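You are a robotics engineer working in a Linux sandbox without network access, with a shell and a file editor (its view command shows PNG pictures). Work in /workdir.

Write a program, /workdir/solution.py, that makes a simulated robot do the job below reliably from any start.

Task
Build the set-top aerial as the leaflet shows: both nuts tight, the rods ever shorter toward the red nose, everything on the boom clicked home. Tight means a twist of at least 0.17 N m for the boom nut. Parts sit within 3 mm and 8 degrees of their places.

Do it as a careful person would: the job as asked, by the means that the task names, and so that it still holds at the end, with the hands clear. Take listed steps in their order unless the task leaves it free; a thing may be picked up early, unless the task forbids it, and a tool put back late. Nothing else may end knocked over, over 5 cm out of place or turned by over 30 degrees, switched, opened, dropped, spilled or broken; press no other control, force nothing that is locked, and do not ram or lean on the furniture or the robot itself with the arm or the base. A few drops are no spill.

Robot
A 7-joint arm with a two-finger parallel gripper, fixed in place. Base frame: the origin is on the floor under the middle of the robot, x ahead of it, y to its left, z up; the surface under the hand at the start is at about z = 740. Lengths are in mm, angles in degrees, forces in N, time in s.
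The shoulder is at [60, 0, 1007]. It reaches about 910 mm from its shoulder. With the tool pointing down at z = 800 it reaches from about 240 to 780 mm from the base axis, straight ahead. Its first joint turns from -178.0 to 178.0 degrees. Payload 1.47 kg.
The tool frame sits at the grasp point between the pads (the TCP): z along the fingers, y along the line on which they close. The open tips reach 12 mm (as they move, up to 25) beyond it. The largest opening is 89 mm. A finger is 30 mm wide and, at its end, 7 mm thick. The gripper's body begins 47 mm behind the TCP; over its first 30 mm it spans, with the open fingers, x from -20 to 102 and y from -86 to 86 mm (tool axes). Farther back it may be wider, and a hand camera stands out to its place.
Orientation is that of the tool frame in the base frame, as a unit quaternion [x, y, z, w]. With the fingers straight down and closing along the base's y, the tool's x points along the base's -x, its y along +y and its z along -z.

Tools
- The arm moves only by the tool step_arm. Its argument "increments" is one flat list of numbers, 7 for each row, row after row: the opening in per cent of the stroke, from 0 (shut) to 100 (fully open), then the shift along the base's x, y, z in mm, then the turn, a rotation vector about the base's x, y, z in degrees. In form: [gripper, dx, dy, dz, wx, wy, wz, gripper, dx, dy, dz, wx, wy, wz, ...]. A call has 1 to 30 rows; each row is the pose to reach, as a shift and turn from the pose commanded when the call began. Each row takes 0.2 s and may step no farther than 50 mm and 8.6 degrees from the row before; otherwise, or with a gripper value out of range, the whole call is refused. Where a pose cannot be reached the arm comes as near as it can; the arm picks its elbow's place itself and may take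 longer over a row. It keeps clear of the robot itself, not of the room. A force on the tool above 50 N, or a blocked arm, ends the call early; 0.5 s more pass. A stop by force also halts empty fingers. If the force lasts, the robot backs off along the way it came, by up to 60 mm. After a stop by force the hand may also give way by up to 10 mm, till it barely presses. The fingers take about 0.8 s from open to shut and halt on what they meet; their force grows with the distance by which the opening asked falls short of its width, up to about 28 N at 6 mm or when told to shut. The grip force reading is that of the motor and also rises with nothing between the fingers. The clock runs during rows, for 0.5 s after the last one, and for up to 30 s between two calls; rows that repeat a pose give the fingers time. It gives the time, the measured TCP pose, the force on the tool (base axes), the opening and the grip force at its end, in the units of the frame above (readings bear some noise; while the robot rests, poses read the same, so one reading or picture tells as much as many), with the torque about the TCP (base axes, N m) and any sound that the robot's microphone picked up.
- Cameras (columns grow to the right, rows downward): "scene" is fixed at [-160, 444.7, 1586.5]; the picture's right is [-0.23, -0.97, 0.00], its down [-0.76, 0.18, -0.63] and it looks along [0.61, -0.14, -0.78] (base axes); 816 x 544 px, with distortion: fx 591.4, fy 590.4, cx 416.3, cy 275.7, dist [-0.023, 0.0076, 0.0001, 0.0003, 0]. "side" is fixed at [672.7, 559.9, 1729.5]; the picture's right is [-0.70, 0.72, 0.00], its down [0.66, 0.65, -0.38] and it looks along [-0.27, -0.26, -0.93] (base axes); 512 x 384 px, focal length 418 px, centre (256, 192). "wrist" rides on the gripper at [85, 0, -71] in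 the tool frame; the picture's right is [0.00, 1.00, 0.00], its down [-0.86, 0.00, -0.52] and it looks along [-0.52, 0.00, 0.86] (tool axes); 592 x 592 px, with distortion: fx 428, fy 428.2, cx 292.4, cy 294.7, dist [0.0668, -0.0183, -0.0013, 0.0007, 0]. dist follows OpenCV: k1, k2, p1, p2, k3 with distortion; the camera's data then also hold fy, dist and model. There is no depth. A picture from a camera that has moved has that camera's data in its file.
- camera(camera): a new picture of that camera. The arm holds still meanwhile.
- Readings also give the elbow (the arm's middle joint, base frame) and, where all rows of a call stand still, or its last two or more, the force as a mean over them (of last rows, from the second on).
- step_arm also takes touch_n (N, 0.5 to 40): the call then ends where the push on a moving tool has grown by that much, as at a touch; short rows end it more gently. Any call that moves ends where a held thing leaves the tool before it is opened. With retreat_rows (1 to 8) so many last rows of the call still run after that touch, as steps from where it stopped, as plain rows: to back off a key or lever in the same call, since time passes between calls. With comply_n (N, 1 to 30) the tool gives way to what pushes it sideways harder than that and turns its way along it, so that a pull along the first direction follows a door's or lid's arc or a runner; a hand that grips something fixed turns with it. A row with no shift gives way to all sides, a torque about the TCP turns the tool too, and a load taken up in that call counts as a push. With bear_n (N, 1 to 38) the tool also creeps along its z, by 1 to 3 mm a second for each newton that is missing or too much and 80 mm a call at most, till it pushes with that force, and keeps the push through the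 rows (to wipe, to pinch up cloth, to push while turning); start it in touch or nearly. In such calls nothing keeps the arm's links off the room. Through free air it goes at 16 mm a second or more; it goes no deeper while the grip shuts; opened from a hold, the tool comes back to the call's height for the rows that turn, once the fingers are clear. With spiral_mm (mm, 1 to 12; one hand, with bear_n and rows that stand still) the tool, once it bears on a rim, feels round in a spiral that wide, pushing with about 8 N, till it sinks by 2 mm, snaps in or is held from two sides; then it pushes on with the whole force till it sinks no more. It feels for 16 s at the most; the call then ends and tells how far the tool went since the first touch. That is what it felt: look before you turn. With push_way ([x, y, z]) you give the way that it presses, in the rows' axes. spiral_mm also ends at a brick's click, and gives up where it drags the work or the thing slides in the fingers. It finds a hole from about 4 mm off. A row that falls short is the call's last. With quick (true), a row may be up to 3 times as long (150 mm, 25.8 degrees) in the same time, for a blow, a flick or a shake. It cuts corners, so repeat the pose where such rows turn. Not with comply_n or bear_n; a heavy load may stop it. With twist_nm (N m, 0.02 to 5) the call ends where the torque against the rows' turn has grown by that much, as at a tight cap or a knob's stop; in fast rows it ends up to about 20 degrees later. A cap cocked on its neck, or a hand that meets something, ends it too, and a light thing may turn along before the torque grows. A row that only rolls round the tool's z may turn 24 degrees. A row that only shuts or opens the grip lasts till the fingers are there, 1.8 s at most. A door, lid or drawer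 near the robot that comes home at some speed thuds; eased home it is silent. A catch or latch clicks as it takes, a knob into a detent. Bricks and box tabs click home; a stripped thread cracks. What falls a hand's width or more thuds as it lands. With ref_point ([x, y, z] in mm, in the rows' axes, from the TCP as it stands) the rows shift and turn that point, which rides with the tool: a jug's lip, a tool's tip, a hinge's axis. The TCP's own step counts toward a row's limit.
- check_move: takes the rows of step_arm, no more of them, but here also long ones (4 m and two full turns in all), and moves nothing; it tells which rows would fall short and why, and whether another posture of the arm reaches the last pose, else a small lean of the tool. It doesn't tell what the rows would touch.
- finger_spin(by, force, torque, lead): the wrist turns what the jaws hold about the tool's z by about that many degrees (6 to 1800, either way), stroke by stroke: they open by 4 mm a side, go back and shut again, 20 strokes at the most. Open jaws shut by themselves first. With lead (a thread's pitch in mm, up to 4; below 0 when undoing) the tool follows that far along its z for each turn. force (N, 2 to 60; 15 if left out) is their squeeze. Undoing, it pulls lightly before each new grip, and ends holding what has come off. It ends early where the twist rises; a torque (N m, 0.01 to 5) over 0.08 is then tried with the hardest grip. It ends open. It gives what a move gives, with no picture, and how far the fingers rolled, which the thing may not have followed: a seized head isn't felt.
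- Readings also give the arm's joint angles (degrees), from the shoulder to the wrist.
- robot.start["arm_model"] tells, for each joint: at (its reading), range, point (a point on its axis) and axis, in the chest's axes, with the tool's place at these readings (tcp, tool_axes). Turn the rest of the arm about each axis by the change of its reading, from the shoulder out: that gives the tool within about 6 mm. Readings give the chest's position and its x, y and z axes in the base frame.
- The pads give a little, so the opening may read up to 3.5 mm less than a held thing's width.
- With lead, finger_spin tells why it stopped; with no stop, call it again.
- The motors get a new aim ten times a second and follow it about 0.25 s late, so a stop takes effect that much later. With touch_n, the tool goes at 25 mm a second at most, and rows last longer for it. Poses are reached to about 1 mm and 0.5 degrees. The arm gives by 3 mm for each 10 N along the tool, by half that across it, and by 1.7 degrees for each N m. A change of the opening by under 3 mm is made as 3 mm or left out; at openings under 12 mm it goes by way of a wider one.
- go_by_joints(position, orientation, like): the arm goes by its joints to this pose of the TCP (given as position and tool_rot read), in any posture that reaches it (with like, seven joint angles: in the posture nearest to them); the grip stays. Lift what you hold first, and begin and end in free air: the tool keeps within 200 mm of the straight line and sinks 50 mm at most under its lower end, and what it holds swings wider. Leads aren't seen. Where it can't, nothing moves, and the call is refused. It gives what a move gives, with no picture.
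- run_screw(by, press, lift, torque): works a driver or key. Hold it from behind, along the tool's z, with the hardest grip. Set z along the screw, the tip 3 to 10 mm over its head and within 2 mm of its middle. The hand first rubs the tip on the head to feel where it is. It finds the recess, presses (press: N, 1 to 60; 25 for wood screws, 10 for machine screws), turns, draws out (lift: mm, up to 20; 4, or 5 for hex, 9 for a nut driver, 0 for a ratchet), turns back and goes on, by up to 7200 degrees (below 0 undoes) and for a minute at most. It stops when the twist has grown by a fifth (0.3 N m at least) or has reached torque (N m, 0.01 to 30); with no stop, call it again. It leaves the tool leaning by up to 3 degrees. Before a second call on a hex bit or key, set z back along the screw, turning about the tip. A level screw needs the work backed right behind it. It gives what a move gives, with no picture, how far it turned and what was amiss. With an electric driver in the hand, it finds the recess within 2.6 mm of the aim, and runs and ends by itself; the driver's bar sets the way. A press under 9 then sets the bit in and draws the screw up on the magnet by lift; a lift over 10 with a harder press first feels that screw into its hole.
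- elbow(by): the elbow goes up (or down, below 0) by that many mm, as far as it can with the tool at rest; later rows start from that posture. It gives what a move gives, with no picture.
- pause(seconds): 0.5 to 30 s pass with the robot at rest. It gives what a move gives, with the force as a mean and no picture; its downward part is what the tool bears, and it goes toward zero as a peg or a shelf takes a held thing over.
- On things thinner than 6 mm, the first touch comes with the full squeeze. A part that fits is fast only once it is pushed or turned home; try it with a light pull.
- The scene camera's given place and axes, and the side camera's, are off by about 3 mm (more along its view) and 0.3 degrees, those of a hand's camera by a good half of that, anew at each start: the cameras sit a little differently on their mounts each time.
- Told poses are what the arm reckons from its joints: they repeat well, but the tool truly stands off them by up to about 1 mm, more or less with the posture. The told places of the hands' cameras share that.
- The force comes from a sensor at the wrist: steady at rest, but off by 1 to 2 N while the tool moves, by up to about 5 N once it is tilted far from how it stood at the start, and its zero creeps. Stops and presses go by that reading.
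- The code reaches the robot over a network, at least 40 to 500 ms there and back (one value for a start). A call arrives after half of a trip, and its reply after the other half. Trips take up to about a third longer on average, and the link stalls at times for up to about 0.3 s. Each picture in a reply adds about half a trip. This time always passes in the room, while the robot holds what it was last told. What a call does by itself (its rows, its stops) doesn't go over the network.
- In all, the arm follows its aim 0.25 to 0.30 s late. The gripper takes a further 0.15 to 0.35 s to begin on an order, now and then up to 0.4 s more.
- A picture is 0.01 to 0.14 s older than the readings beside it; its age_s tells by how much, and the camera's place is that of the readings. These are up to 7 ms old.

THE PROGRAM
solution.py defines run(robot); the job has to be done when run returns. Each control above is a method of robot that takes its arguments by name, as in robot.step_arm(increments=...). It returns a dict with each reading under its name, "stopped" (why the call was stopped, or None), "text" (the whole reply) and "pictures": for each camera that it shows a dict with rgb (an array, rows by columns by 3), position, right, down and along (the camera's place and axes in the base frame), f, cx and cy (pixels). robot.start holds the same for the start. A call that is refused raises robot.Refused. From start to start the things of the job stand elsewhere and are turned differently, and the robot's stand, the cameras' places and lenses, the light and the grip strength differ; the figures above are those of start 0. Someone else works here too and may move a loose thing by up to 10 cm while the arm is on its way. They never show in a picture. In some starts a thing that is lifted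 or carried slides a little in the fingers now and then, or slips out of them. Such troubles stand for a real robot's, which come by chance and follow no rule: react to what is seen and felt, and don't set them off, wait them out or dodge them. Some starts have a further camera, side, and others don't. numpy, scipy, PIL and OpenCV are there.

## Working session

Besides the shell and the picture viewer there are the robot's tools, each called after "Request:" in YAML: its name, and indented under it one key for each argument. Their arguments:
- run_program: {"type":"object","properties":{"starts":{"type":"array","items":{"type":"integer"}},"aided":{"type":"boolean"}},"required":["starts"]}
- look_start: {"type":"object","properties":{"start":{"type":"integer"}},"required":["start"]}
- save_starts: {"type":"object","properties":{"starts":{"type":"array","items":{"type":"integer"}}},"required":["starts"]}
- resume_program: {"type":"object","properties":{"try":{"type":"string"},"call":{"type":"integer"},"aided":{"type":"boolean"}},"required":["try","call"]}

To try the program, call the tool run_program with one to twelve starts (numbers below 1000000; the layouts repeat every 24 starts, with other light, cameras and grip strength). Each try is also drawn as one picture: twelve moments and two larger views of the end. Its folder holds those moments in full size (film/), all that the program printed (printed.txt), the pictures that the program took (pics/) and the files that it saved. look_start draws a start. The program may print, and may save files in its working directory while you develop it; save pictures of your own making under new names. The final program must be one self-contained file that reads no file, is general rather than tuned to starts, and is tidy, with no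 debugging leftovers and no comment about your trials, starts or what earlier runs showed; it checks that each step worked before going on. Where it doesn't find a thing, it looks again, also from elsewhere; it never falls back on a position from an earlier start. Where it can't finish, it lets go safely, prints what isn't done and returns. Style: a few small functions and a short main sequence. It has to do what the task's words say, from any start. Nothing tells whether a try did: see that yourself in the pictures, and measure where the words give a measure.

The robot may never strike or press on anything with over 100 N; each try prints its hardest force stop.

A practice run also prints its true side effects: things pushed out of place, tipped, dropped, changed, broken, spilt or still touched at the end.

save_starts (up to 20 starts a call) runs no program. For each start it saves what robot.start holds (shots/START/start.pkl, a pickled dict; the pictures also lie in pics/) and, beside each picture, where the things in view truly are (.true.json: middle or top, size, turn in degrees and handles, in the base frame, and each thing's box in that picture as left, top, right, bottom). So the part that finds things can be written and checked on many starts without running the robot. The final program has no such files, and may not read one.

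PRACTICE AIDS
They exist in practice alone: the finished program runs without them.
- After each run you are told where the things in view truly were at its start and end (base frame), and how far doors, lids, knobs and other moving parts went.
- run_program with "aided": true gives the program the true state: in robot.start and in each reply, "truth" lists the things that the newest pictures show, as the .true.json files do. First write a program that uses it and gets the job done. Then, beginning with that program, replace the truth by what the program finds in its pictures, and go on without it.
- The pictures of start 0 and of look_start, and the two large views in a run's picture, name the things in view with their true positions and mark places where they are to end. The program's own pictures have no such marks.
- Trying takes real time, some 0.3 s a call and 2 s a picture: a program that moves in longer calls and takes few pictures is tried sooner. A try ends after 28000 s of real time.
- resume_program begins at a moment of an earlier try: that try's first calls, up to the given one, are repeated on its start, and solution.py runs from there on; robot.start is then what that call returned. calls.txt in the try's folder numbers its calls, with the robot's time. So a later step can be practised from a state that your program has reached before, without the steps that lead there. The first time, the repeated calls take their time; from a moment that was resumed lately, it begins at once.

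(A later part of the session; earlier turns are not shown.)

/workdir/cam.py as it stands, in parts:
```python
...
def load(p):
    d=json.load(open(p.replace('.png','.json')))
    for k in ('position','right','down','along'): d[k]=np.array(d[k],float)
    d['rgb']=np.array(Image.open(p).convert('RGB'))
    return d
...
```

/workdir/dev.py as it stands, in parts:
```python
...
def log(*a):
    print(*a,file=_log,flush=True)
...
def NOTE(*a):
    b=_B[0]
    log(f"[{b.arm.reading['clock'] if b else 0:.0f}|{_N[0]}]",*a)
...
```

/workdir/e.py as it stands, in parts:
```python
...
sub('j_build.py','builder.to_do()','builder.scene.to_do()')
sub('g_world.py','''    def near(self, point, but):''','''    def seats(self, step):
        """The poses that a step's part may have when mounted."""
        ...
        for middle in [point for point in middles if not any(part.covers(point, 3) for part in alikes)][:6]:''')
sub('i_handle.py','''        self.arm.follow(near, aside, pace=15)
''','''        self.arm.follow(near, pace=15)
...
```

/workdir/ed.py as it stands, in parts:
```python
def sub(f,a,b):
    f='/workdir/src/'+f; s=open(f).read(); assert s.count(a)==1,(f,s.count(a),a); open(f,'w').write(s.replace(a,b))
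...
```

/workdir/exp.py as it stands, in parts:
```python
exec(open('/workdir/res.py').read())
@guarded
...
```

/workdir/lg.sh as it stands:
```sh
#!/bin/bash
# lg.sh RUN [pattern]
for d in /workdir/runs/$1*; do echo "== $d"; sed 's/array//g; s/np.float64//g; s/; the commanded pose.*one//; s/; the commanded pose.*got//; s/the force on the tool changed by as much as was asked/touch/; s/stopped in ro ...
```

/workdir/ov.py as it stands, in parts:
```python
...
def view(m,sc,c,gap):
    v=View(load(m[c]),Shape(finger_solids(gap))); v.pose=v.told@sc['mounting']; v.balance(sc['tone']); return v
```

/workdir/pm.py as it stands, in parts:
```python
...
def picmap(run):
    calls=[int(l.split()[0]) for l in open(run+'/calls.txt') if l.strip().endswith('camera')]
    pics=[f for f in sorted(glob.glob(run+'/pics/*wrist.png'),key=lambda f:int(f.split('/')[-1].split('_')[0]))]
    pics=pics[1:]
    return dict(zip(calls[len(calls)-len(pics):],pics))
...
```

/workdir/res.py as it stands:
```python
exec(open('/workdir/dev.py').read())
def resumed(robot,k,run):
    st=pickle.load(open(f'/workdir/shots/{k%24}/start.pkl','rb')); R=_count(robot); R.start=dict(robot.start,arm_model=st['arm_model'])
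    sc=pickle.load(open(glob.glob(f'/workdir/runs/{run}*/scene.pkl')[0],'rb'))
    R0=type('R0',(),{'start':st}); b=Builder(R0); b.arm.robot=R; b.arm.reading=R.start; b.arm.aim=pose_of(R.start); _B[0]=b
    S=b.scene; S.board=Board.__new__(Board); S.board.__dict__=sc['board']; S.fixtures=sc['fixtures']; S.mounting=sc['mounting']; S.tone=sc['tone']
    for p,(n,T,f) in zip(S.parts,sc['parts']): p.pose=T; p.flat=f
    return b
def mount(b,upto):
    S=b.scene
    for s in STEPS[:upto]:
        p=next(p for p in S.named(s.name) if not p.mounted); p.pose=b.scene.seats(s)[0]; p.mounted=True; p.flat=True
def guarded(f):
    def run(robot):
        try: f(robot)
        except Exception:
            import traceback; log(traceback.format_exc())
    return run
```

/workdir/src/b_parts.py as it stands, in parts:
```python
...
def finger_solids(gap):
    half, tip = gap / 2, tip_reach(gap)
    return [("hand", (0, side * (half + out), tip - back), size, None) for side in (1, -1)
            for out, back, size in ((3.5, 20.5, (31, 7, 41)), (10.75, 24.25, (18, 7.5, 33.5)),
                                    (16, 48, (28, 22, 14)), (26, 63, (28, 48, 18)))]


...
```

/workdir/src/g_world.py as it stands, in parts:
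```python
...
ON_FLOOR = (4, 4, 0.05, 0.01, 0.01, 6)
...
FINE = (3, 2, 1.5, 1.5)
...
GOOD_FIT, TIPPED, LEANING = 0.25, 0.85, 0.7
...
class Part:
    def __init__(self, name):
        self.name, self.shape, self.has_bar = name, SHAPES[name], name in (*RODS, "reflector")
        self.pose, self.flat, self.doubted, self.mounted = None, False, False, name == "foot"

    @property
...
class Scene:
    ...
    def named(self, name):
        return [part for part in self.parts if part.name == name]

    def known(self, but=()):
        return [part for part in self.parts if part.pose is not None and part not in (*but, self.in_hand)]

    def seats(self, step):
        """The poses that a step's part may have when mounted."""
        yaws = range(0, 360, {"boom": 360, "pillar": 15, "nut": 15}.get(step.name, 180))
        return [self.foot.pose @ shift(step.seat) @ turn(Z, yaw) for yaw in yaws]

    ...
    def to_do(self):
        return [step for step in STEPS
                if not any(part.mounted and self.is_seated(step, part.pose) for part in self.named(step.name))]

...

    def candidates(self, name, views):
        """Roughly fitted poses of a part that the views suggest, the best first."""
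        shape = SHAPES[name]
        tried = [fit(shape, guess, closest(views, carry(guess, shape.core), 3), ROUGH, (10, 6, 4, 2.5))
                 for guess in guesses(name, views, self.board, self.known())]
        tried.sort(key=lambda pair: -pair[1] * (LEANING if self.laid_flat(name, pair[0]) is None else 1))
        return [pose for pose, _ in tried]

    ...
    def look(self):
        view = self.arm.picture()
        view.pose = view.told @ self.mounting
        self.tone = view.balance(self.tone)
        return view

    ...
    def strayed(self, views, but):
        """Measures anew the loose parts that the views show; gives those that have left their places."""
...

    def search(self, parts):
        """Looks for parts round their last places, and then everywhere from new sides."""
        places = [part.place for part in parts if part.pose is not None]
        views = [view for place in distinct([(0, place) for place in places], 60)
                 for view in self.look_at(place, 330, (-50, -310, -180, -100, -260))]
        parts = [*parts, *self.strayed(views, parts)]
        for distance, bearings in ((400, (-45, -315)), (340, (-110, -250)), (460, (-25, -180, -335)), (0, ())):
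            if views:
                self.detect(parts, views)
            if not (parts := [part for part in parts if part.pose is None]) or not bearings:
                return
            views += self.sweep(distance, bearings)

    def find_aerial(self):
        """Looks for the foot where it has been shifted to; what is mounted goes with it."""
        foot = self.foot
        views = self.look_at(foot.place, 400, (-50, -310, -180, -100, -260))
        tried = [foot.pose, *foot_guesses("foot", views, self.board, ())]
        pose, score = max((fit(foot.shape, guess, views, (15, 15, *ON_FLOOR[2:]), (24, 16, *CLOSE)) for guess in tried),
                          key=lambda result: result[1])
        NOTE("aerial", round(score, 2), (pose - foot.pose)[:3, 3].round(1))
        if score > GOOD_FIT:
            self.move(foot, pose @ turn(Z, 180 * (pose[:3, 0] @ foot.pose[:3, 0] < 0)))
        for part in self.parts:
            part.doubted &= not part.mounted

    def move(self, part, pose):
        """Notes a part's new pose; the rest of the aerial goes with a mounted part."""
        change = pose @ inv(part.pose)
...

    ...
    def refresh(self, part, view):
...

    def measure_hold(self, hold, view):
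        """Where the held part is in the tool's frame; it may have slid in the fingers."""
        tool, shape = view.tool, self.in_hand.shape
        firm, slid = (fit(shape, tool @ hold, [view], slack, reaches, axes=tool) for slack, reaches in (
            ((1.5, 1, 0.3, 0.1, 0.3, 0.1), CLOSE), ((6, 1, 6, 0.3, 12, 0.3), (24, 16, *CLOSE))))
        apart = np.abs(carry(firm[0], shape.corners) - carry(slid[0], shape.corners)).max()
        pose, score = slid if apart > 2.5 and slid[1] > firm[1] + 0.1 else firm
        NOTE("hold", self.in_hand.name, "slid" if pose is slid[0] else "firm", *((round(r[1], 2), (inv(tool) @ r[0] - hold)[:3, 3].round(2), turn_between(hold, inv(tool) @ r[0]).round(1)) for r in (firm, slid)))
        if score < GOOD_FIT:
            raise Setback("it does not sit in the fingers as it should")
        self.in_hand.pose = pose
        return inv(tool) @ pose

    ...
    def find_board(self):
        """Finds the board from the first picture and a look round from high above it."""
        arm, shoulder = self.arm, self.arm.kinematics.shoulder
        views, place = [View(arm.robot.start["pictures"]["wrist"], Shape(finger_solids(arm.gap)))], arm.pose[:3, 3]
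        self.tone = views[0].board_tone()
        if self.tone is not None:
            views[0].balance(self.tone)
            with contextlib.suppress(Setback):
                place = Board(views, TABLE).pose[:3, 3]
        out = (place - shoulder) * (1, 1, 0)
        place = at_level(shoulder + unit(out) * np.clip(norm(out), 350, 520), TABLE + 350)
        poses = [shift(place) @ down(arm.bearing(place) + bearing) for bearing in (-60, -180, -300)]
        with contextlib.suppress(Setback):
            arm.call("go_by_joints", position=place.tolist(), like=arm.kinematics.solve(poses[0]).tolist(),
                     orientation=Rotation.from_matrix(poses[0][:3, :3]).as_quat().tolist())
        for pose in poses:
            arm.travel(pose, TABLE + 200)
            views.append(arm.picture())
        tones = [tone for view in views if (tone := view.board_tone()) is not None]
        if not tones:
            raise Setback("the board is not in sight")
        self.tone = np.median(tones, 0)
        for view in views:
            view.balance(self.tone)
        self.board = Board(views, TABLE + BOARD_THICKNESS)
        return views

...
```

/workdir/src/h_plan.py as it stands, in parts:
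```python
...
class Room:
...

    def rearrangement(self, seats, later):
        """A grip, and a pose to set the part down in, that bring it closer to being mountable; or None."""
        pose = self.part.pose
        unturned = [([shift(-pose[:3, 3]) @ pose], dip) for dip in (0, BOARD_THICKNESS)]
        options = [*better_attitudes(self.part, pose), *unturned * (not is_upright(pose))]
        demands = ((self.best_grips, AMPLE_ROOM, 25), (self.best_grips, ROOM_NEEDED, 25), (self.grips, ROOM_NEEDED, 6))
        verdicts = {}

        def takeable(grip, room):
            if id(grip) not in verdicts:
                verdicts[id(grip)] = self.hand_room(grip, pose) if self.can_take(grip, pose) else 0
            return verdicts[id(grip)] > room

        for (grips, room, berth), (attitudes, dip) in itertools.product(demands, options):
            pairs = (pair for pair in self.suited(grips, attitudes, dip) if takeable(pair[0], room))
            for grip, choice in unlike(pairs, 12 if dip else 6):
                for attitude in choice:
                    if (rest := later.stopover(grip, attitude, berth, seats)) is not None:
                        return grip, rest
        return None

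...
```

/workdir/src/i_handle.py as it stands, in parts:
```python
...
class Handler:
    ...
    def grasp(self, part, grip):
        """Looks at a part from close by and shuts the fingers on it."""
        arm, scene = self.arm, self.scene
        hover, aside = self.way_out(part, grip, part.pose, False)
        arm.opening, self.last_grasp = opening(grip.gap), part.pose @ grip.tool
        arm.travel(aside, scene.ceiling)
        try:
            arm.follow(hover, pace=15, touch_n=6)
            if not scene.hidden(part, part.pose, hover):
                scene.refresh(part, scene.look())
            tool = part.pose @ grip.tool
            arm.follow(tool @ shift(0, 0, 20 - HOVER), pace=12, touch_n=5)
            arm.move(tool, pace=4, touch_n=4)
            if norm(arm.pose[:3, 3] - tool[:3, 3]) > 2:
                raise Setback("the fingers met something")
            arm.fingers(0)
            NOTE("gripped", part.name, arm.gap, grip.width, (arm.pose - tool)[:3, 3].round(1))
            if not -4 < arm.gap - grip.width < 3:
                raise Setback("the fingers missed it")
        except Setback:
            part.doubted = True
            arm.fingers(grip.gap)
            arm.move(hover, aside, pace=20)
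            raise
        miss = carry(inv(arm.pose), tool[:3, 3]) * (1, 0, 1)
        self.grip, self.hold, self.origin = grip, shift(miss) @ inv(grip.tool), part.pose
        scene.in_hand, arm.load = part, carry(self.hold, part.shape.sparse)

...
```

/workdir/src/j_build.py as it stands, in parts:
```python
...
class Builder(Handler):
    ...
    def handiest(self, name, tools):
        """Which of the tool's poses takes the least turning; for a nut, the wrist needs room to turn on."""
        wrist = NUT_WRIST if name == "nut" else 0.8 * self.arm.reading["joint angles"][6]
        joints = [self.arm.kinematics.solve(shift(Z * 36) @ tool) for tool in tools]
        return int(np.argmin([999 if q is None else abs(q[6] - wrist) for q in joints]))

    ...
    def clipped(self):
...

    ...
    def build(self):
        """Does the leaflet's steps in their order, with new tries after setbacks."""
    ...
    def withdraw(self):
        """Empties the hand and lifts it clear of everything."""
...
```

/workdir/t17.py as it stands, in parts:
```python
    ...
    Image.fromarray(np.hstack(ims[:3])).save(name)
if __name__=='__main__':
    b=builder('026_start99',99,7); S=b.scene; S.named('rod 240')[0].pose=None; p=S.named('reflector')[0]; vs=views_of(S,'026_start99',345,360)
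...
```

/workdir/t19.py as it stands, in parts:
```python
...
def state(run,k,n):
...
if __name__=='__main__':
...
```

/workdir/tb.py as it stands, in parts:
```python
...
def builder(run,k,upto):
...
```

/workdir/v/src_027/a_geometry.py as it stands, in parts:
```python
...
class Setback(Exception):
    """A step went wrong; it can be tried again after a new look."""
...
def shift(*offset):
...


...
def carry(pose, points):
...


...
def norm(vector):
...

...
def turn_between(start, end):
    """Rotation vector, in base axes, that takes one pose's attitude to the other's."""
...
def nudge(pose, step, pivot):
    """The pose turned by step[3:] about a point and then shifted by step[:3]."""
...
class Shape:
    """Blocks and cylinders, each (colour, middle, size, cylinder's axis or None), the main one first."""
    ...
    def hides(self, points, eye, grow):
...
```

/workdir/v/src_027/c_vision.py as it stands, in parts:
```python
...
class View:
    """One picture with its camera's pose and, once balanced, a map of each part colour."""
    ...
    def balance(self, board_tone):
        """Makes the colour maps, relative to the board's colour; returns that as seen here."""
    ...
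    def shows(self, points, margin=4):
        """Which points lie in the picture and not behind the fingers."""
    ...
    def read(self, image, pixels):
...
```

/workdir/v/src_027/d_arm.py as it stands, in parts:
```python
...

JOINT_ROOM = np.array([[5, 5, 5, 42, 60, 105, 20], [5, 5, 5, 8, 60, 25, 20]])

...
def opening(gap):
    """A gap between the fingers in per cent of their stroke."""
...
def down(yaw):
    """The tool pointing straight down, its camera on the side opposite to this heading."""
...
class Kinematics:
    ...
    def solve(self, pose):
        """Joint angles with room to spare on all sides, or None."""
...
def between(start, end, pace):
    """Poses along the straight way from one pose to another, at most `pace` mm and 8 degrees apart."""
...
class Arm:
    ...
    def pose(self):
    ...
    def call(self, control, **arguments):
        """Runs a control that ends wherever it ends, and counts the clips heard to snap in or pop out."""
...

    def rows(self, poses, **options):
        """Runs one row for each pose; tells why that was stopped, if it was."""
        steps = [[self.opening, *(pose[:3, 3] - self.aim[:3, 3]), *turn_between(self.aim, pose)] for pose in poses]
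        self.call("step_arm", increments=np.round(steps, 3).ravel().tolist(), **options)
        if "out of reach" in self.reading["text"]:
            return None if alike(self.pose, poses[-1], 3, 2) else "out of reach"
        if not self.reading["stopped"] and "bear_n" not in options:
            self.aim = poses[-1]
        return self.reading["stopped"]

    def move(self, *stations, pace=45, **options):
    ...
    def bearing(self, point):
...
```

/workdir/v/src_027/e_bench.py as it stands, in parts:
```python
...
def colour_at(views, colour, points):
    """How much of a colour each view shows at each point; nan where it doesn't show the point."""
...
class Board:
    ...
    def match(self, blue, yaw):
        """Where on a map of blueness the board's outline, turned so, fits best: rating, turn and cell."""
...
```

View /workdir/runs/029_start111/film/11_1257s.png

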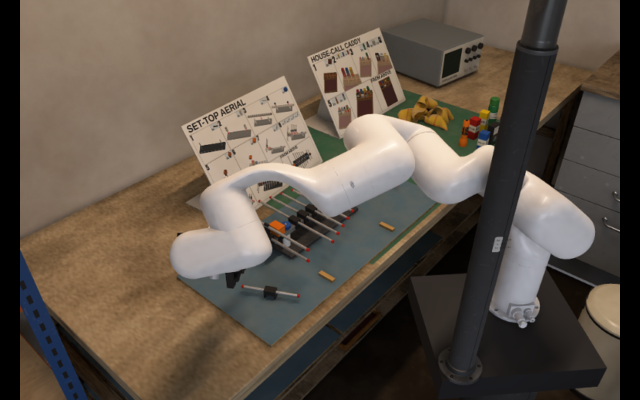

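```bash
cd /workdir && cat > solution.py <<'E'
exec(open('/workdir/res.py').read())
@guarded
def run(robot):
    b=resumed(robot,111,'029_start111'); a=b.arm
    def st(t): r=a.reading; log(t,r['position'],r['joint angles'],r['elbow'],r['stopped'],'nominal',None if (q:=a.kinematics.solve(a.pose)) is None else q.round(), r['text'][-300:].replace('\n','|') if t=='elbow' else '')
    st('start'); a.opening=opening(14)
    a.move(shift(Z*60)@a.aim); st('up')
    for k in range(2):
        try: a.call('elbow',by=60)
        except Setback as e: log(e.__cause__)
        st('elbow')
    a.move(shift(Z*60)@a.aim); st('up')
    a.move(shift(Z*60)@a.aim); st('up')
    a.call('elbow',by=100); st('elbow')
E
```

```text
(no output)
```

Request:
resume_program:
  try: "029_start111"
  call: 542
  aided: true

```text
start 111: the program ran to its end; ended at 1247 s after 6 calls; force stops 0; side effects: none; picture: runs/030_start111/film.png
truly, at the start (base frame, mm): aerial boom middle [261.0, 329.0, 763.0], turned -45.0 degrees; boom pillar middle [251.0, 552.0, 768.0], turned 84.0 degrees; boom pillar middle [96.0, 580.0, 768.0], turned -129.0 degrees; boom nut middle [545.0, 377.0, 754.0], turned -100.0 degrees; boom nut middle [468.0, 286.0, 754.0], turned -129.0 degrees; aerial rod middle [541.0, 244.0, 760.0], turned -45.0 degrees; aerial rod middle [200.0, 585.0, 760.0], turned -45.0 degrees; aerial rod middle [595.0, 190.0, 760.0], turned -45.0 degrees; aerial rod middle [139.0, 738.0, 749.0], turned -51.0 degrees; aerial rod middle [514.0, 271.0, 760.0], turned -45.0 degrees; aerial rod middle [155.0, 701.0, 757.0], turned -47.0 degrees; aerial rod middle [128.0, 559.0, 757.0], turned 128.0 degrees; aerial rod middle [568.0, 217.0, 760.0], turned -45.0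 degrees; twin-rod reflector middle [399.0, 534.0, 779.0], turned 45.0 degrees; terminal box middle [286.0, 393.0, 764.0], turned -45.0 degrees; terminal box lid middle [318.0, 327.0, 755.0], turned 52.0 degrees
truly, at the end (base frame, mm): aerial boom middle [365.0, 433.0, 809.0], turned -45.0 degrees; boom pillar middle [286.0, 514.0, 782.0], turned 71.0 degrees; boom pillar middle [442.0, 356.0, 782.0], turned -176.0 degrees; boom nut middle [286.0, 514.0, 822.0], turned -130.0 degrees; boom nut middle [442.0, 356.0, 822.0], turned -51.0 degrees; aerial rod middle [307.0, 492.0, 818.0], turned -46.0 degrees; aerial rod middle [329.0, 469.0, 818.0], turned -45.0 degrees; aerial rod middle [352.0, 446.0, 818.0], turned -45.0 degrees; aerial rod middle [374.0, 423.0, 818.0], turned -45.0 degrees; aerial rod middle [397.0, 400.0, 818.0], turned 135.0 degrees; aerial rod middle [419.0, 378.0, 818.0], turned -45.0 degrees; aerial rod middle [119.0, 556.0, 760.0], turned 162.0 degrees; aerial rod middle [568.0, 218.0, 760.0], turned -45.0 degrees; twin-rod reflector middle [241.0, 559.0, 837.0], turned 135.0 degrees; terminal box middle [263.0, 536.0, 822.0], turned -45.0 degrees; terminal box lid middle [263.0, 536.0, 839.0], turned 135.0 degrees
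```

```bash
cd /workdir && ./lg.sh 030 "." 600
```

```text
== /workdir/runs/030_start111
start [81.6, 601.7, 804.3] [107.8, 60.8, -5.0, 61.6, -41.4, 90.7, 40.8] [-22.0, 269.0, 1104.1] None nominal [105. 61. 0. 61. -45. 92. 42.] 
up [80.7, 601.5, 864.2] [106.2, 55.1, -1.5, 61.9, -44.2, 95.6, 38.4] [-13.8, 259.9, 1132.0] None nominal [105. 55. 0. 62. -45. 96. 39.] 
elbow [81.0, 601.6, 864.0] [106.3, 55.3, -1.6, 61.7, -44.2, 95.7, 38.3] [-14.1, 259.9, 1131.1] None nominal [105. 55. 0. 62. -45. 96. 39.] e: [0.02, -0.01, 0.03]|finger_gap: 14.0|finger_force: 0.1|joint angles: [106.3, 55.3, -1.6, 61.7, -44.2, 95.7, 38.3]|elbow: [-14.1, 259.9, 1131.1]|out of reach, approached as far as the arm can: row 1|chest position: [-0.1, 0.2, 1007.1]|chest axes: [[1.0, 0.0, 0.0], [0.0, 1.0, 0.0], [0.0, 0.0, 1.0]]
elbow [81.1, 601.6, 864.0] [106.3, 55.3, -1.6, 61.7, -44.2, 95.7, 38.3] [-14.1, 259.9, 1131.1] None nominal [105. 55. 0. 62. -45. 96. 39.] que: [0.01, 0.0, 0.01]|finger_gap: 14.0|finger_force: 0.0|joint angles: [106.3, 55.3, -1.6, 61.7, -44.2, 95.7, 38.3]|elbow: [-14.1, 259.9, 1131.1]|out of reach, approached as far as the arm can: row 1|chest position: [-0.1, 0.2, 1007.1]|chest axes: [[1.0, 0.0, 0.0], [0.0, 1.0, 0.0], [0.0, 0.0, 1.0]]
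up [81.2, 601.4, 924.2] [106.8, 51.2, -1.9, 59.5, -44.5, 100.2, 34.0] [-14.2, 250.9, 1150.0] None nominal [106. 51. 0. 59. -46. 101. 34.] 
up [81.4, 601.9, 984.1] [107.5, 49.6, -2.6, 53.3, -45.2, 105.8, 28.3] [-15.0, 245.9, 1157.0] None nominal [106. 50. 0. 53. -47. 107. 29.] 
elbow [81.4, 602.0, 984.2] [107.5, 49.7, -2.6, 53.1, -45.3, 105.9, 28.3] [-15.1, 246.2, 1156.1] None nominal [106. 50. 0. 53. -47. 107. 29.] : [0.02, -0.03, 0.01]|finger_gap: 14.0|finger_force: 0.0|joint angles: [107.5, 49.7, -2.6, 53.1, -45.3, 105.9, 28.3]|elbow: [-15.1, 246.2, 1156.1]|out of reach, approached as far as the arm can: row 1|chest position: [-0.1, 0.2, 1007.1]|chest axes: [[1.0, 0.0, 0.0], [0.0, 1.0, 0.0], [0.0, 0.0, 1.0]]
```

```bash
cd /workdir && cat > solution.py <<'E'
exec(open('/workdir/res.py').read())
@guarded
def run(robot):
    b=resumed(robot,111,'029_start111'); a=b.arm
    def st(t): r=a.reading; log(t,r['position'],r['joint angles'],r['elbow'],r['stopped'],'nominal',None if (q:=a.kinematics.solve(a.pose)) is None else q.round(), [l for l in r['text'].split('\n') if 'reach' in l])
    st('start'); a.opening=opening(14); p0=a.pose
    a.move(shift(Z*60)@a.aim); st('up')
    a.move(shift(30,0,0)@a.aim); st('x')
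    a.move(shift(Z*60)@a.aim); st('up')
    for k in range(6):
        a.move(shift(-15,0,0)@a.aim); st('-x')
    place=np.array([300,400,1000.]); pose=shift(place)@down(a.bearing(place)-180)
    try: a.call("go_by_joints", position=place.tolist(), like=a.kinematics.solve(pose).tolist(),orientation=Rotation.from_matrix(pose[:3, :3]).as_quat().tolist())
    except Setback as e: log(e.__cause__)
    st('joints')
E
python3 - <<'E'
import json,glob,numpy as np
P=np.array([json.load(open(f'/workdir/shots/{k}/pics/000_scene.json'))['position'] for k in range(24)]); print(P.mean(0),P.std(0),P.min(0),P.max(0))
E
```

```text
[ -14.375       217.825      1536.63333333] [486.94239414 452.88731973  98.6924164 ] [-824.5 -613.6 1362.1] [ 664.9  877.8 1784.5]
```

Request:
resume_program:
  try: "029_start111"
  call: 544
  aided: true

```text
start 111: the program ran to its end; ended at 1254 s after 10 calls; force stops 0; side effects: none; picture: runs/031_start111/film.png
truly, at the start (base frame, mm): aerial boom middle [261.0, 329.0, 763.0], turned -45.0 degrees; boom pillar middle [251.0, 552.0, 768.0], turned 84.0 degrees; boom pillar middle [96.0, 580.0, 768.0], turned -129.0 degrees; boom nut middle [545.0, 377.0, 754.0], turned -100.0 degrees; boom nut middle [468.0, 286.0, 754.0], turned -129.0 degrees; aerial rod middle [541.0, 244.0, 760.0], turned -45.0 degrees; aerial rod middle [200.0, 585.0, 760.0], turned -45.0 degrees; aerial rod middle [595.0, 190.0, 760.0], turned -45.0 degrees; aerial rod middle [139.0, 738.0, 749.0], turned -51.0 degrees; aerial rod middle [514.0, 271.0, 760.0], turned -45.0 degrees; aerial rod middle [155.0, 701.0, 757.0], turned -47.0 degrees; aerial rod middle [128.0, 559.0, 757.0], turned 128.0 degrees; aerial rod middle [568.0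, 217.0, 760.0], turned -45.0 degrees; twin-rod reflector middle [399.0, 534.0, 779.0], turned 45.0 degrees; terminal box middle [286.0, 393.0, 764.0], turned -45.0 degrees; terminal box lid middle [318.0, 327.0, 755.0], turned 52.0 degrees
truly, at the end (base frame, mm): aerial boom middle [365.0, 433.0, 809.0], turned -45.0 degrees; boom pillar middle [286.0, 514.0, 782.0], turned 71.0 degrees; boom pillar middle [442.0, 356.0, 782.0], turned -176.0 degrees; boom nut middle [286.0, 514.0, 822.0], turned -130.0 degrees; boom nut middle [442.0, 356.0, 822.0], turned -51.0 degrees; aerial rod middle [307.0, 492.0, 818.0], turned -46.0 degrees; aerial rod middle [329.0, 469.0, 818.0], turned -45.0 degrees; aerial rod middle [352.0, 446.0, 818.0], turned -45.0 degrees; aerial rod middle [374.0, 423.0, 818.0], turned -45.0 degrees; aerial rod middle [397.0, 400.0, 818.0], turned 135.0 degrees; aerial rod middle [419.0, 378.0, 818.0], turned -45.0 degrees; aerial rod middle [119.0, 556.0, 760.0], turned 162.0 degrees; aerial rod middle [568.0, 218.0, 760.0], turned -45.0 degrees; twin-rod reflector middle [241.0, 559.0, 837.0], turned 135.0 degrees; terminal box middle [263.0, 536.0, 822.0], turned -45.0 degrees; terminal box lid middle [263.0, 536.0, 839.0], turned 135.0 degrees
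```

```bash
cd /workdir && ./lg.sh 031 "." 300
```

```text
== /workdir/runs/031_start111
start [81.2, 605.3, 815.6] [107.8, 59.9, -5.0, 61.4, -41.6, 90.9, 40.6] [-21.0, 268.0, 1109.1] row 2: the arm was blocked (arm near the robot's body) nominal [105. 60. 0. 61. -45. 92. 42.] []
up [80.6, 604.5, 818.6] [107.8, 59.3, -4.9, 61.8, -41.7, 91.0, 40.6] [-20.8, 266.9, 1111.0] row 2: the arm was blocked (arm near the robot's body) nominal [105. 59. 0. 62. -45. 93. 42.] []
x [111.9, 601.9, 813.5] [105.5, 57.7, -5.4, 65.7, -42.6, 88.0, 39.7] [-8.9, 267.0, 1119.0] None nominal [102. 58. 0. 65. -47. 90. 41.] []
up [111.7, 601.4, 872.1] [105.8, 52.4, -5.5, 65.8, -42.8, 91.9, 35.9] [-6.8, 255.0, 1143.8] None nominal [103. 52. 0. 66. -46. 94. 37.] []
-x [96.7, 601.5, 872.8] [106.9, 53.4, -5.2, 63.9, -42.3, 93.6, 36.4] [-13.0, 256.0, 1139.9] None nominal [104. 53. 0. 64. -46. 95. 38.] []
-x [81.4, 601.8, 873.3] [106.1, 54.4, -1.4, 61.6, -44.3, 96.3, 37.5] [-14.0, 258.9, 1135.2] None nominal [105. 54. 0. 62. -45. 97. 38.] []
-x [67.2, 601.5, 872.4] [107.3, 55.7, -1.1, 59.4, -43.9, 97.8, 37.8] [-19.7, 259.9, 1129.0] None nominal [107. 56. 0. 59. -45. 98. 38.] []
-x [51.5, 602.0, 872.7] [106.4, 57.4, 3.3, 56.2, -46.5, 101.0, 38.8] [-21.0, 263.2, 1121.0] None nominal [108. 57. 0. 57. -44. 100. 38.] []
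-x [46.9, 601.6, 872.5] [106.7, 57.5, 3.4, 56.0, -46.3, 101.2, 38.8] [-22.2, 262.9, 1119.9] row 1: the arm was blocked (arm near the robot's body) nominal [108. 57. 0. 56. -44. 100. 38.] []
-x [34.2, 601.8, 872.7] [106.2, 59.5, 7.3, 52.6, -48.9, 104.2, 39.7] [-24.0, 266.1, 1111.1] None nominal [110. 59. 0. 53. -44. 102. 38.] []
joints [299.9, 400.1, 999.7] [62.6, -1.8, -3.5, 113.6, -0.1, 68.1, 0.2] [82.8, 37.1, 1301.1] None nominal [59. -2. 0. 114. -0. 68. 0.] []
```

```bash
cd /workdir && cat > e7.py <<'E'
from ed import *
sub('d_arm.py','JOINT_ROOM = np.array([[5, 5, 5, 42, 60, 105, 20], [5, 5, 5, 8, 60, 25, 20]])','JOINT_ROOM = np.array([[5, 5, 5, 42, 60, 105, 20], [5, 5, 5, 8, 60, 25, 20]])')
sub('d_arm.py','''        if not self.reading["stopped"] and "bear_n" not in options:
            self.aim = poses[-1]
        return self.reading["stopped"]
''','''        stopped = self.reading["stopped"]
        if not stopped and "bear_n" not in options:
            self.aim = poses[-1]
        if stopped and "robot's body" in stopped:
            self.shy_off()
        return stopped

    def shy_off(self):
        """Swings the arm back from the robot's own mast, and keeps its first joint from there from now on."""
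        first = self.reading["joint angles"][0]
        side = int(first > self.robot.start["joint angles"][0])
        self.kinematics.limits[0, side] = first
        swung = nudge(self.aim, np.r_[0, 0, 8, 0, 0, -3 if side else 3], self.kinematics.shoulder)
        self.call("step_arm", increments=self.increments(between(self.aim, swung, 10)), touch_n=6)
''')
sub('d_arm.py','''    def rows(self, poses, **options):
        """Runs one row for each pose; tells why that was stopped, if it was."""
        steps = [[self.opening, *(pose[:3, 3] - self.aim[:3, 3]), *turn_between(self.aim, pose)] for pose in poses]
        self.call("step_arm", increments=np.round(steps, 3).ravel().tolist(), **options)
''','''    def increments(self, poses):
        steps = [[self.opening, *(pose[:3, 3] - self.aim[:3, 3]), *turn_between(self.aim, pose)] for pose in poses]
        return np.round(steps, 3).ravel().tolist()

    def rows(self, poses, **options):
        """Runs one row for each pose; tells why that was stopped, if it was."""
        self.call("step_arm", increments=self.increments(poses), **options)
''')
sub('g_world.py','''    def candidates(self''','''    def clutter(self, view, point):
        """The area, in square mm, that unknown things take up on the board round a point."""
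        area = self.board.area(-6, 2).reshape(-1, 3)
        area = area[np.linalg.norm((area - point)[:, :2], axis=1) < 42]
        for part in self.known():
            area = area[~part.shape.hides(carry(inv(part.pose), area), carry(inv(part.pose), view.eye), 4)]
        amounts = [colour_at([view], colour, area) for colour in ("metal", "black", "red", "orange", "blue")]
        return 4 * int((np.nan_to_num(amounts).max(0) > 0.6).sum()) if len(area) else 0

    def candidates(self''')
E
python3 e7.py; cat > t22.py <<'E'
exec(open('t17.py').read().split("if __name__")[0]); import re
for run in sys.argv[1:]:
  k=int(run.split('start')[1]); b=builder(run,k,0); S=b.scene; m=picmap('runs/'+run); lines=open(f'runs/{run}/log.txt').read().split('\n'); out=[]; moved=set()
  for i,l in enumerate(lines):
    if g:=re.match(r'\[\d+\|\d+\] done (rod \d+|\w+)',l):
        s=next(s for s in S.to_do() if s.name==g[1]); p=last; p.pose=S.seats(s)[0]; p.mounted=True
    if (g:=re.match(r'\[\d+\|(\d+)\] sight (rod \d+|\w+)',l)) and 'gripped' in lines[i+1] and int(g[1]) in m:
        v=View(load(m[int(g[1])]),Shape(finger_solids(float(lines[i+1].split('[')[1].split()[-1])+13))); v.pose=v.told@S.mounting; v.balance(S.tone)
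        tip=carry(v.tool,(0,0,60)); p=last=min((p for p in S.named(g[2]) if not p.mounted),key=lambda p:1e9 if p.pose is None else norm(p.place-tip))
        if p.pose is None or p in moved: continue
        out.append(f"{g[2].replace('rod ','')}:{S.clutter(v,tip)}")
        if 'rearrange' in lines[i-1]: moved.add(p); p.pose=shift(0,3000,0)@p.pose
  print(run[4:],' '.join(out),flush=True)
E
OPENBLAS_NUM_THREADS=1 python3 t22.py $(ls runs | grep -E "^02[79]")
```

```text
start101 pillar:0 pillar:0 boom:0 boom:0 lid:912 nut:1224 nut:1176 box:1456 240:0 180:4
start102 pillar:20 pillar:0 boom:4 nut:0 nut:0 box:1572 lid:40 240:48 reflector:0 260:8 220:8 200:20 180:24 160:0 140:0 120:0
start103 pillar:0 pillar:0 boom:0 nut:0 nut:0 box:0 lid:0 reflector:0 260:0 240:48 220:0 200:0 180:0 160:0 140:0 120:0
start104 pillar:0 pillar:0 boom:16 nut:44 nut:88 box:1656 lid:0 240:84 reflector:0 260:20 220:20 200:0 180:0 160:0 140:0 120:0
start105 pillar:8 pillar:4 nut:0 boom:0 nut:716 box:68 lid:36 lid:1084 240:64 reflector:0 260:0 220:0 200:0 180:0 160:0 140:0 140:0 120:0
start106 pillar:12 pillar:16 nut:0 nut:368 boom:0 box:0 lid:12 240:0 reflector:0 260:0 220:0 200:0 180:0 160:0 140:0 120:0
start107 pillar:0 pillar:0 box:12 boom:0 nut:0 nut:16 lid:0 240:80 reflector:0 260:4 220:0 200:4 180:0 160:52 140:0 120:0
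start122 pillar:44 pillar:8 reflector:0 boom:0 nut:0 nut:0 box:1764 lid:0 240:72 260:0 220:0 200:4 180:0 160:0 140:0
start108 pillar:76 pillar:0 boom:0 nut:0 nut:8 box:0 lid:32 240:88 reflector:0 260:8 220:24 200:152 180:0 160:0 140:0 120:0
start109 pillar:0 pillar:0 boom:0 nut:0 nut:0 box:0 lid:4 240:48 reflector:0 260:0 220:0 200:0 180:0 160:0 140:0 120:0
start110 pillar:0 pillar:0 boom:0 nut:0 nut:4 box:0 lid:64 240:68 reflector:0 260:0 220:0 200:20 180:76 160:0 140:0 120:4
start111 pillar:0 pillar:0 boom:0 nut:0 box:0 lid:24 240:0 reflector:0 260:0 220:0 160:0 200:0 180:0 140:0
start112 pillar:0 pillar:0 boom:0 nut:0 nut:0 box:0 lid:112 240:52 reflector:0 260:4 220:0 200:156 180:0 160:0 140:0 120:0
start113 pillar:0 pillar:0 boom:0 nut:0 nut:248
start129 pillar:8 pillar:0 nut:0 boom:0 nut:748 box:0 lid:0 240:56 reflector:0 260:168 220:0 200:0 180:0 160:0 140:0 120:0
start146 pillar:24 pillar:0 reflector:4 nut:36 boom:0 nut:0 box:0 lid:0 240:0 260:660 220:0 200:0 180:0 160:0 140:0 120:0
```

```bash
cd /workdir && cat > e7.py <<'E'
from ed import *
sub('g_world.py','''        self.pose, self.flat, self.doubted, self.mounted = None, False, False, name == "foot"
''','''        self.pose, self.flat, self.mounted = None, False, name == "foot"
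        self.doubted = self.cluttered = False
''')
sub('g_world.py','''    def measure_hold(self''','''    def inspect(self, part, point):
        """Measures a part before it is taken at a point; anything unknown there first calls for a look round."""
        view = self.look()
        self.refresh(part, view)
        NOTE("clutter", self.clutter(view, point))
        if not part.cluttered and self.clutter(view, point) > 120:
            part.cluttered = True
            raise Setback("something lies in the way")

    def measure_hold(self''')
sub('i_handle.py','''                scene.refresh(part, scene.look())
''','''                scene.inspect(part, hover[:3, 3] + (HOVER + 20) * hover[:3, 2])
''')
sub('i_handle.py','''            if norm(arm.pose[:3, 3] - tool[:3, 3]) > 2:
''','''            if norm(arm.pose[:3, 3] - tool[:3, 3]) > 2:
                NOTE("met", (arm.pose - tool)[:3, 3].round(1), arm.force, arm.reading["stopped"])
''')
sub('g_world.py','''        parts = [*parts, *self.strayed(views, parts)]
''','''        if self.foot_shifted(views):
            self.find_aerial()
        parts = [*parts, *self.strayed(views, parts)]
''')
sub('g_world.py','''    def search(self, parts):''','''    def foot_shifted(self, views):
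        """Whether the views show the foot's place without the foot in it."""
        foot = self.foot
        views = [view for view in views if foot.pose is not None and view.shows(carry(foot.pose, foot.shape.corners)).mean() > 0.4]
        NOTE("foot", len(views), views and round(fit(foot.shape, foot.pose, views, ON_FLOOR, FINE, self.known([foot]))[1], 2))
        return len(views) > 1 and fit(foot.shape, foot.pose, views, ON_FLOOR, FINE, self.known([foot]))[1] < GOOD_FIT

    def search(self, parts):''')
sub('g_world.py','''            part.doubted &= not part.mounted
''','''            part.doubted &= not part.mounted
''')
E
python3 e7.py; cat > t23.py <<'E'
src=open('t19.py').read(); exec(src[:src.rindex("if __name__")])
import re
for f in sorted(glob.glob('runs/029*/det*.pkl')+glob.glob('runs/027_start10[2-7]/det*.pkl')):
    run=f.split('/')[1]; n=int(re.findall(r'det(\d+)',f)[0])
    if n<70: continue
    try: b,ps,vs=state(run,int(run.split('start')[1]),n)
    except Exception as e: continue
    S=b.scene
    for p in ps: p.pose=None
    print(run[4:],n,end=' '); S.foot_shifted(vs)
E
OPENBLAS_NUM_THREADS=1 python3 t23.py | tr '\n' '|' | sed 's/start//g; s/foot //g'
```

```text
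102 169 3 0.67|102 401 3 0.52|103 190 3 0.5|103 326 3 0.54|103 343 2 0.59|104 202 3 0.81|104 227 3 0.69|104 521 0 []|104 546 0 []|105 219 0 []|105 268 3 0.64|105 532 1 0.86|106 127 3 0.58|106 153 0 []|106 262 3 0.69|106 563 0 []|106 615 3 0.4|106 642 3 0.28|106 667 3 0.45|106 692 1 0.59|107 115 3 0.6|107 428 3 0.47|107 474 0 []|107 497 0 []|108 361 1 0.0|108 392 1 0.0|108 445 3 0.61|108 533 0 []|108 558 0 []|108 585 0 []|108 609 0 []|108 638 0 []|109 220 3 0.59|109 280 3 0.47|109 486 0 []|110 387 1 0.0|110 465 3 0.63|111 354 3 0.65|111 382 1 0.0|111 403 1 0.0|111 431 0 []|112 326 0 []|113 151 3 0.04|113 232 3 0.03|129 207 0 []|129 311 3 0.51|146 337 2 0.62|
```

```bash
cd /workdir && cat >> res.py <<'E'
def from_det(robot,k,run,n,keep=()):
    b=resumed(robot,k,run); S=b.scene; d=pickle.load(open(glob.glob(f'/workdir/runs/{run}*/det{n}.pkl')[0],'rb'))
    for i,(p,(nm,T,f,m)) in enumerate(zip(S.parts,d['parts'])):
        if i in d['sought'] and keep: continue
        p.pose,p.flat,p.mounted=T,f,m
    b.arm.clips=len(b.clipped()); b.sought=[S.parts[i] for i in d['sought']]
    return b
def only(b,*names):
    to_do=b.scene.to_do; b.scene.to_do=lambda:[s for s in to_do() if s.name in names]
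E
cat > solution.py <<'E'
exec(open('/workdir/res.py').read())
@guarded
def run(robot):
    b=from_det(robot,113,'029_start113',151,keep=True); only(b,'nut'); b.build(); b.withdraw()
E
```

```text
(no output)
```

Request:
resume_program:
  try: "029_start113"
  call: 126
  aided: true

```text
start 113: the program ran to its end; ended at 676 s after 77 calls; force stops 0; side effects: none; picture: runs/032_start113/film.png
truly, at the start (base frame, mm): aerial boom middle [402.0, 329.0, 763.0], turned -45.0 degrees; boom pillar middle [395.0, 579.0, 768.0], turned 116.0 degrees; boom pillar middle [399.0, 397.0, 768.0], turned 162.0 degrees; boom nut middle [509.0, 311.0, 754.0], turned -45.0 degrees; boom nut middle [665.0, 415.0, 754.0], turned -159.0 degrees; aerial rod middle [682.0, 244.0, 760.0], turned -45.0 degrees; aerial rod middle [341.0, 585.0, 760.0], turned -45.0 degrees; aerial rod middle [736.0, 191.0, 760.0], turned -45.0 degrees; aerial rod middle [288.0, 639.0, 760.0], turned -45.0 degrees; aerial rod middle [655.0, 271.0, 760.0], turned -45.0 degrees; aerial rod middle [261.0, 665.0, 760.0], turned -45.0 degrees; aerial rod middle [314.0, 612.0, 760.0], turned -45.0 degrees; aerial rod middle [709.0, 217.0, 760.0], turned -45.0 degrees; twin-rod reflector middle [556.0, 544.0, 779.0], turned 35.0 degrees; terminal box middle [341.0, 495.0, 760.0], turned -3.0 degrees; terminal box lid middle [433.0, 359.0, 755.0], turned -55.0 degrees
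truly, at the end (base frame, mm): aerial boom middle [507.0, 433.0, 809.0], turned -45.0 degrees; boom pillar middle [584.0, 357.0, 782.0], turned 89.0 degrees; boom pillar middle [427.0, 514.0, 782.0], turned 166.0 degrees; boom nut middle [427.0, 514.0, 822.0], turned -77.0 degrees; boom nut middle [584.0, 357.0, 822.0], turned 125.0 degrees; aerial rod middle [682.0, 244.0, 760.0], turned -45.0 degrees; aerial rod middle [341.0, 585.0, 760.0], turned -45.0 degrees; aerial rod middle [736.0, 191.0, 760.0], turned -45.0 degrees; aerial rod middle [288.0, 639.0, 760.0], turned -45.0 degrees; aerial rod middle [580.0, 242.0, 760.0], turned -45.0 degrees; aerial rod middle [261.0, 666.0, 760.0], turned -45.0 degrees; aerial rod middle [314.0, 612.0, 760.0], turned -45.0 degrees; aerial rod middle [709.0, 217.0, 760.0], turned -45.0 degrees; twin-rod reflector middle [556.0, 544.0, 779.0], turned 35.0 degrees; terminal box middle [341.0, 495.0, 760.0], turned -2.0 degrees; terminal box lid middle [433.0, 359.0, 755.0], turned -55.0 degrees
```

```bash
cd /workdir && ./lg.sh 032 "." 150 | grep -vE "hold|miss|lowered|spin"; cat > solution.py <<'E'
exec(open('/workdir/res.py').read())
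@guarded
def run(robot):
    b=from_det(robot,113,'029_start113',151); only(b,'nut','rod 180')
    for p in b.sought: p.doubted=p.name=='nut'
    b.build(); b.withdraw()
E
```

```text
== /workdir/runs/032_start113
[394|0] rearrange nut u128 v126 z8 tilt0 > 0 lean 15 15 ((25.0), (38.0)) [-2. -6. 33.] [82. -81. 748.]
[401|4] sight nut 0.48 [-0.41 -0.04 0. ] [0. -0. -0.11]
[401|4] clutter 252
[402|5] SETBACK nut something lies in the way None
[420|15] foot 2 0.7
[420|15] strayed rod 180 0.0
[420|15] detect rod 180 0.67 True u150 v65 z18 tilt0
[420|15] detect nut 0.75 True u128 v126 z8 tilt0
[420|15] rearrange rod 180 u150 v65 z18 tilt0 > 0 lean 15 15 ((17.6), (30.6)) [0. 3. 48.] [190. -57. 748.]
[437|19] sight rod 180 0.66 [0.4 0.29 0. ] [0. -0. 0.08]
[437|19] clutter 4
[442|22] gripped rod 180 18.0 17.6 [0.1 -0.3 -0.3]
[460|30] set down rod 180 [0.3 -0.1 0.2] row 4: touch
[463|32] rearrange nut u128 v126 z8 tilt0 > 0 lean 15 15 ((25.0), (38.0)) [-2. -6. 33.] [82. -81. 748.]
[470|36] sight nut 0.77 [0.14 -0.11 0. ] [0. 0. 0.6]
[470|36] clutter 0
[474|39] gripped nut 24.8 25.0 [-0.7 -0. 0.2]
[484|45] set down nut [-0.1 0.2 0. ] row 4: touch
[494|51] sight nut 0.89 [0.46 0.14 0. ] [0. 0. -0.04]
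[494|51] clutter 0
[499|54] gripped nut 24.8 24 [0.3 -0.2 -0.1]
[504|59] sight boom 0.44 [-0.02 0.46 0. ] [-0. -0. 0.18]
[516|63] thread None [0.2 -0.4 2.2] [-0.4 0.2 -1. ]
[519|66] pull True [1.3 0.6 -4.7] 0.0
[520|67] home nut [-0.01 -0.19 -4.83]
[674|76] sight nut 0.73 [-0.21 0.01 -0.02] [-0.01 -0.49 -0.05]
[674|76] done nut 0
```

Request:
resume_program:
  try: "029_start113"
  call: 142
  aided: true

```text
start 113: the program ran to its end; ended at 626 s after 90 calls; force stops 0; side effects: none; picture: runs/033_start113/film.png
truly, at the start (base frame, mm): aerial boom middle [402.0, 329.0, 763.0], turned -45.0 degrees; boom pillar middle [395.0, 579.0, 768.0], turned 116.0 degrees; boom pillar middle [399.0, 397.0, 768.0], turned 162.0 degrees; boom nut middle [509.0, 311.0, 754.0], turned -45.0 degrees; boom nut middle [665.0, 415.0, 754.0], turned -159.0 degrees; aerial rod middle [682.0, 244.0, 760.0], turned -45.0 degrees; aerial rod middle [341.0, 585.0, 760.0], turned -45.0 degrees; aerial rod middle [736.0, 191.0, 760.0], turned -45.0 degrees; aerial rod middle [288.0, 639.0, 760.0], turned -45.0 degrees; aerial rod middle [655.0, 271.0, 760.0], turned -45.0 degrees; aerial rod middle [261.0, 665.0, 760.0], turned -45.0 degrees; aerial rod middle [314.0, 612.0, 760.0], turned -45.0 degrees; aerial rod middle [709.0, 217.0, 760.0], turned -45.0 degrees; twin-rod reflector middle [556.0, 544.0, 779.0], turned 35.0 degrees; terminal box middle [341.0, 495.0, 760.0], turned -3.0 degrees; terminal box lid middle [433.0, 359.0, 755.0], turned -55.0 degrees
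truly, at the end (base frame, mm): aerial boom middle [483.0, 409.0, 809.0], turned -60.0 degrees; boom pillar middle [538.0, 315.0, 782.0], turned 74.0 degrees; boom pillar middle [427.0, 507.0, 782.0], turned 151.0 degrees; boom nut middle [427.0, 507.0, 822.0], turned -93.0 degrees; boom nut middle [554.0, 320.0, 774.0], turned 104.0 degrees; aerial rod middle [682.0, 244.0, 760.0], turned -45.0 degrees; aerial rod middle [341.0, 585.0, 760.0], turned -45.0 degrees; aerial rod middle [736.0, 191.0, 760.0], turned -45.0 degrees; aerial rod middle [287.0, 639.0, 760.0], turned -45.0 degrees; aerial rod middle [577.0, 369.0, 757.0], turned -149.0 degrees; aerial rod middle [261.0, 666.0, 760.0], turned -45.0 degrees; aerial rod middle [314.0, 612.0, 760.0], turned -45.0 degrees; aerial rod middle [709.0, 217.0, 760.0], turned -45.0 degrees; twin-rod reflector middle [556.0, 544.0, 779.0], turned 35.0 degrees; terminal box middle [341.0, 495.0, 760.0], turned -3.0 degrees; terminal box lid middle [433.0, 359.0, 755.0], turned -55.0 degrees
```

```bash
cd /workdir && ./lg.sh 033 "." 150 | grep -vE "hold|miss|lowered|spin" | head -70
```

```text
== /workdir/runs/033_start113
[439|8] foot 3 0.03
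[458|15] aerial 0.37 [-23.5 -24.5 0. ]
[458|15] strayed rod 180 0.01
[458|15] detect rod 180 0.59 True u100 v36 z9 tilt90
[458|15] detect nut 0.32 True u-190 v90 z13 tilt90
[458|15] rearrange nut u-190 v90 z13 tilt90 > 90 lean 0 0 ((25.0), (38.0)) [-22. 0. 8.] [-82. -93. 760.]
[468|18] sight nut 0.0 [0. 0. 0.] [0. 0. 0.]
[469|19] SETBACK nut the nut is not where it should be None
[497|32] foot 3 0.49
[497|32] detect nut 0.0 False NONE
[542|51] detect nut 0.06 False NONE
[576|69] detect nut 0.05 False NONE
[625|90] detect nut 0.04 False NONE
Traceback (most recent call last):
 File "<string>", line 15, in run
 File "solution.py", line 6, in run
 b.build(); b.withdraw()
 ~~~~~~~^^
 File "/workdir/src/j_build.py", line 242, in build
 self.advance(step, trials[step])
 ~~~~~~~~~~~~^^^^^^^^^^^^^^^^^^^^
 File "/workdir/src/j_build.py", line 215, in advance
 parts, seats = self.locate(step.name), self.scene.seats(step)
 ~~~~~~~~~~~^^^^^^^^^^^
 File "/workdir/src/i_handle.py", line 19, in locate
 raise GiveUp(f"the {name} is nowhere to be seen")
<run_path>.GiveUp: the nut is nowhere to be seen
```

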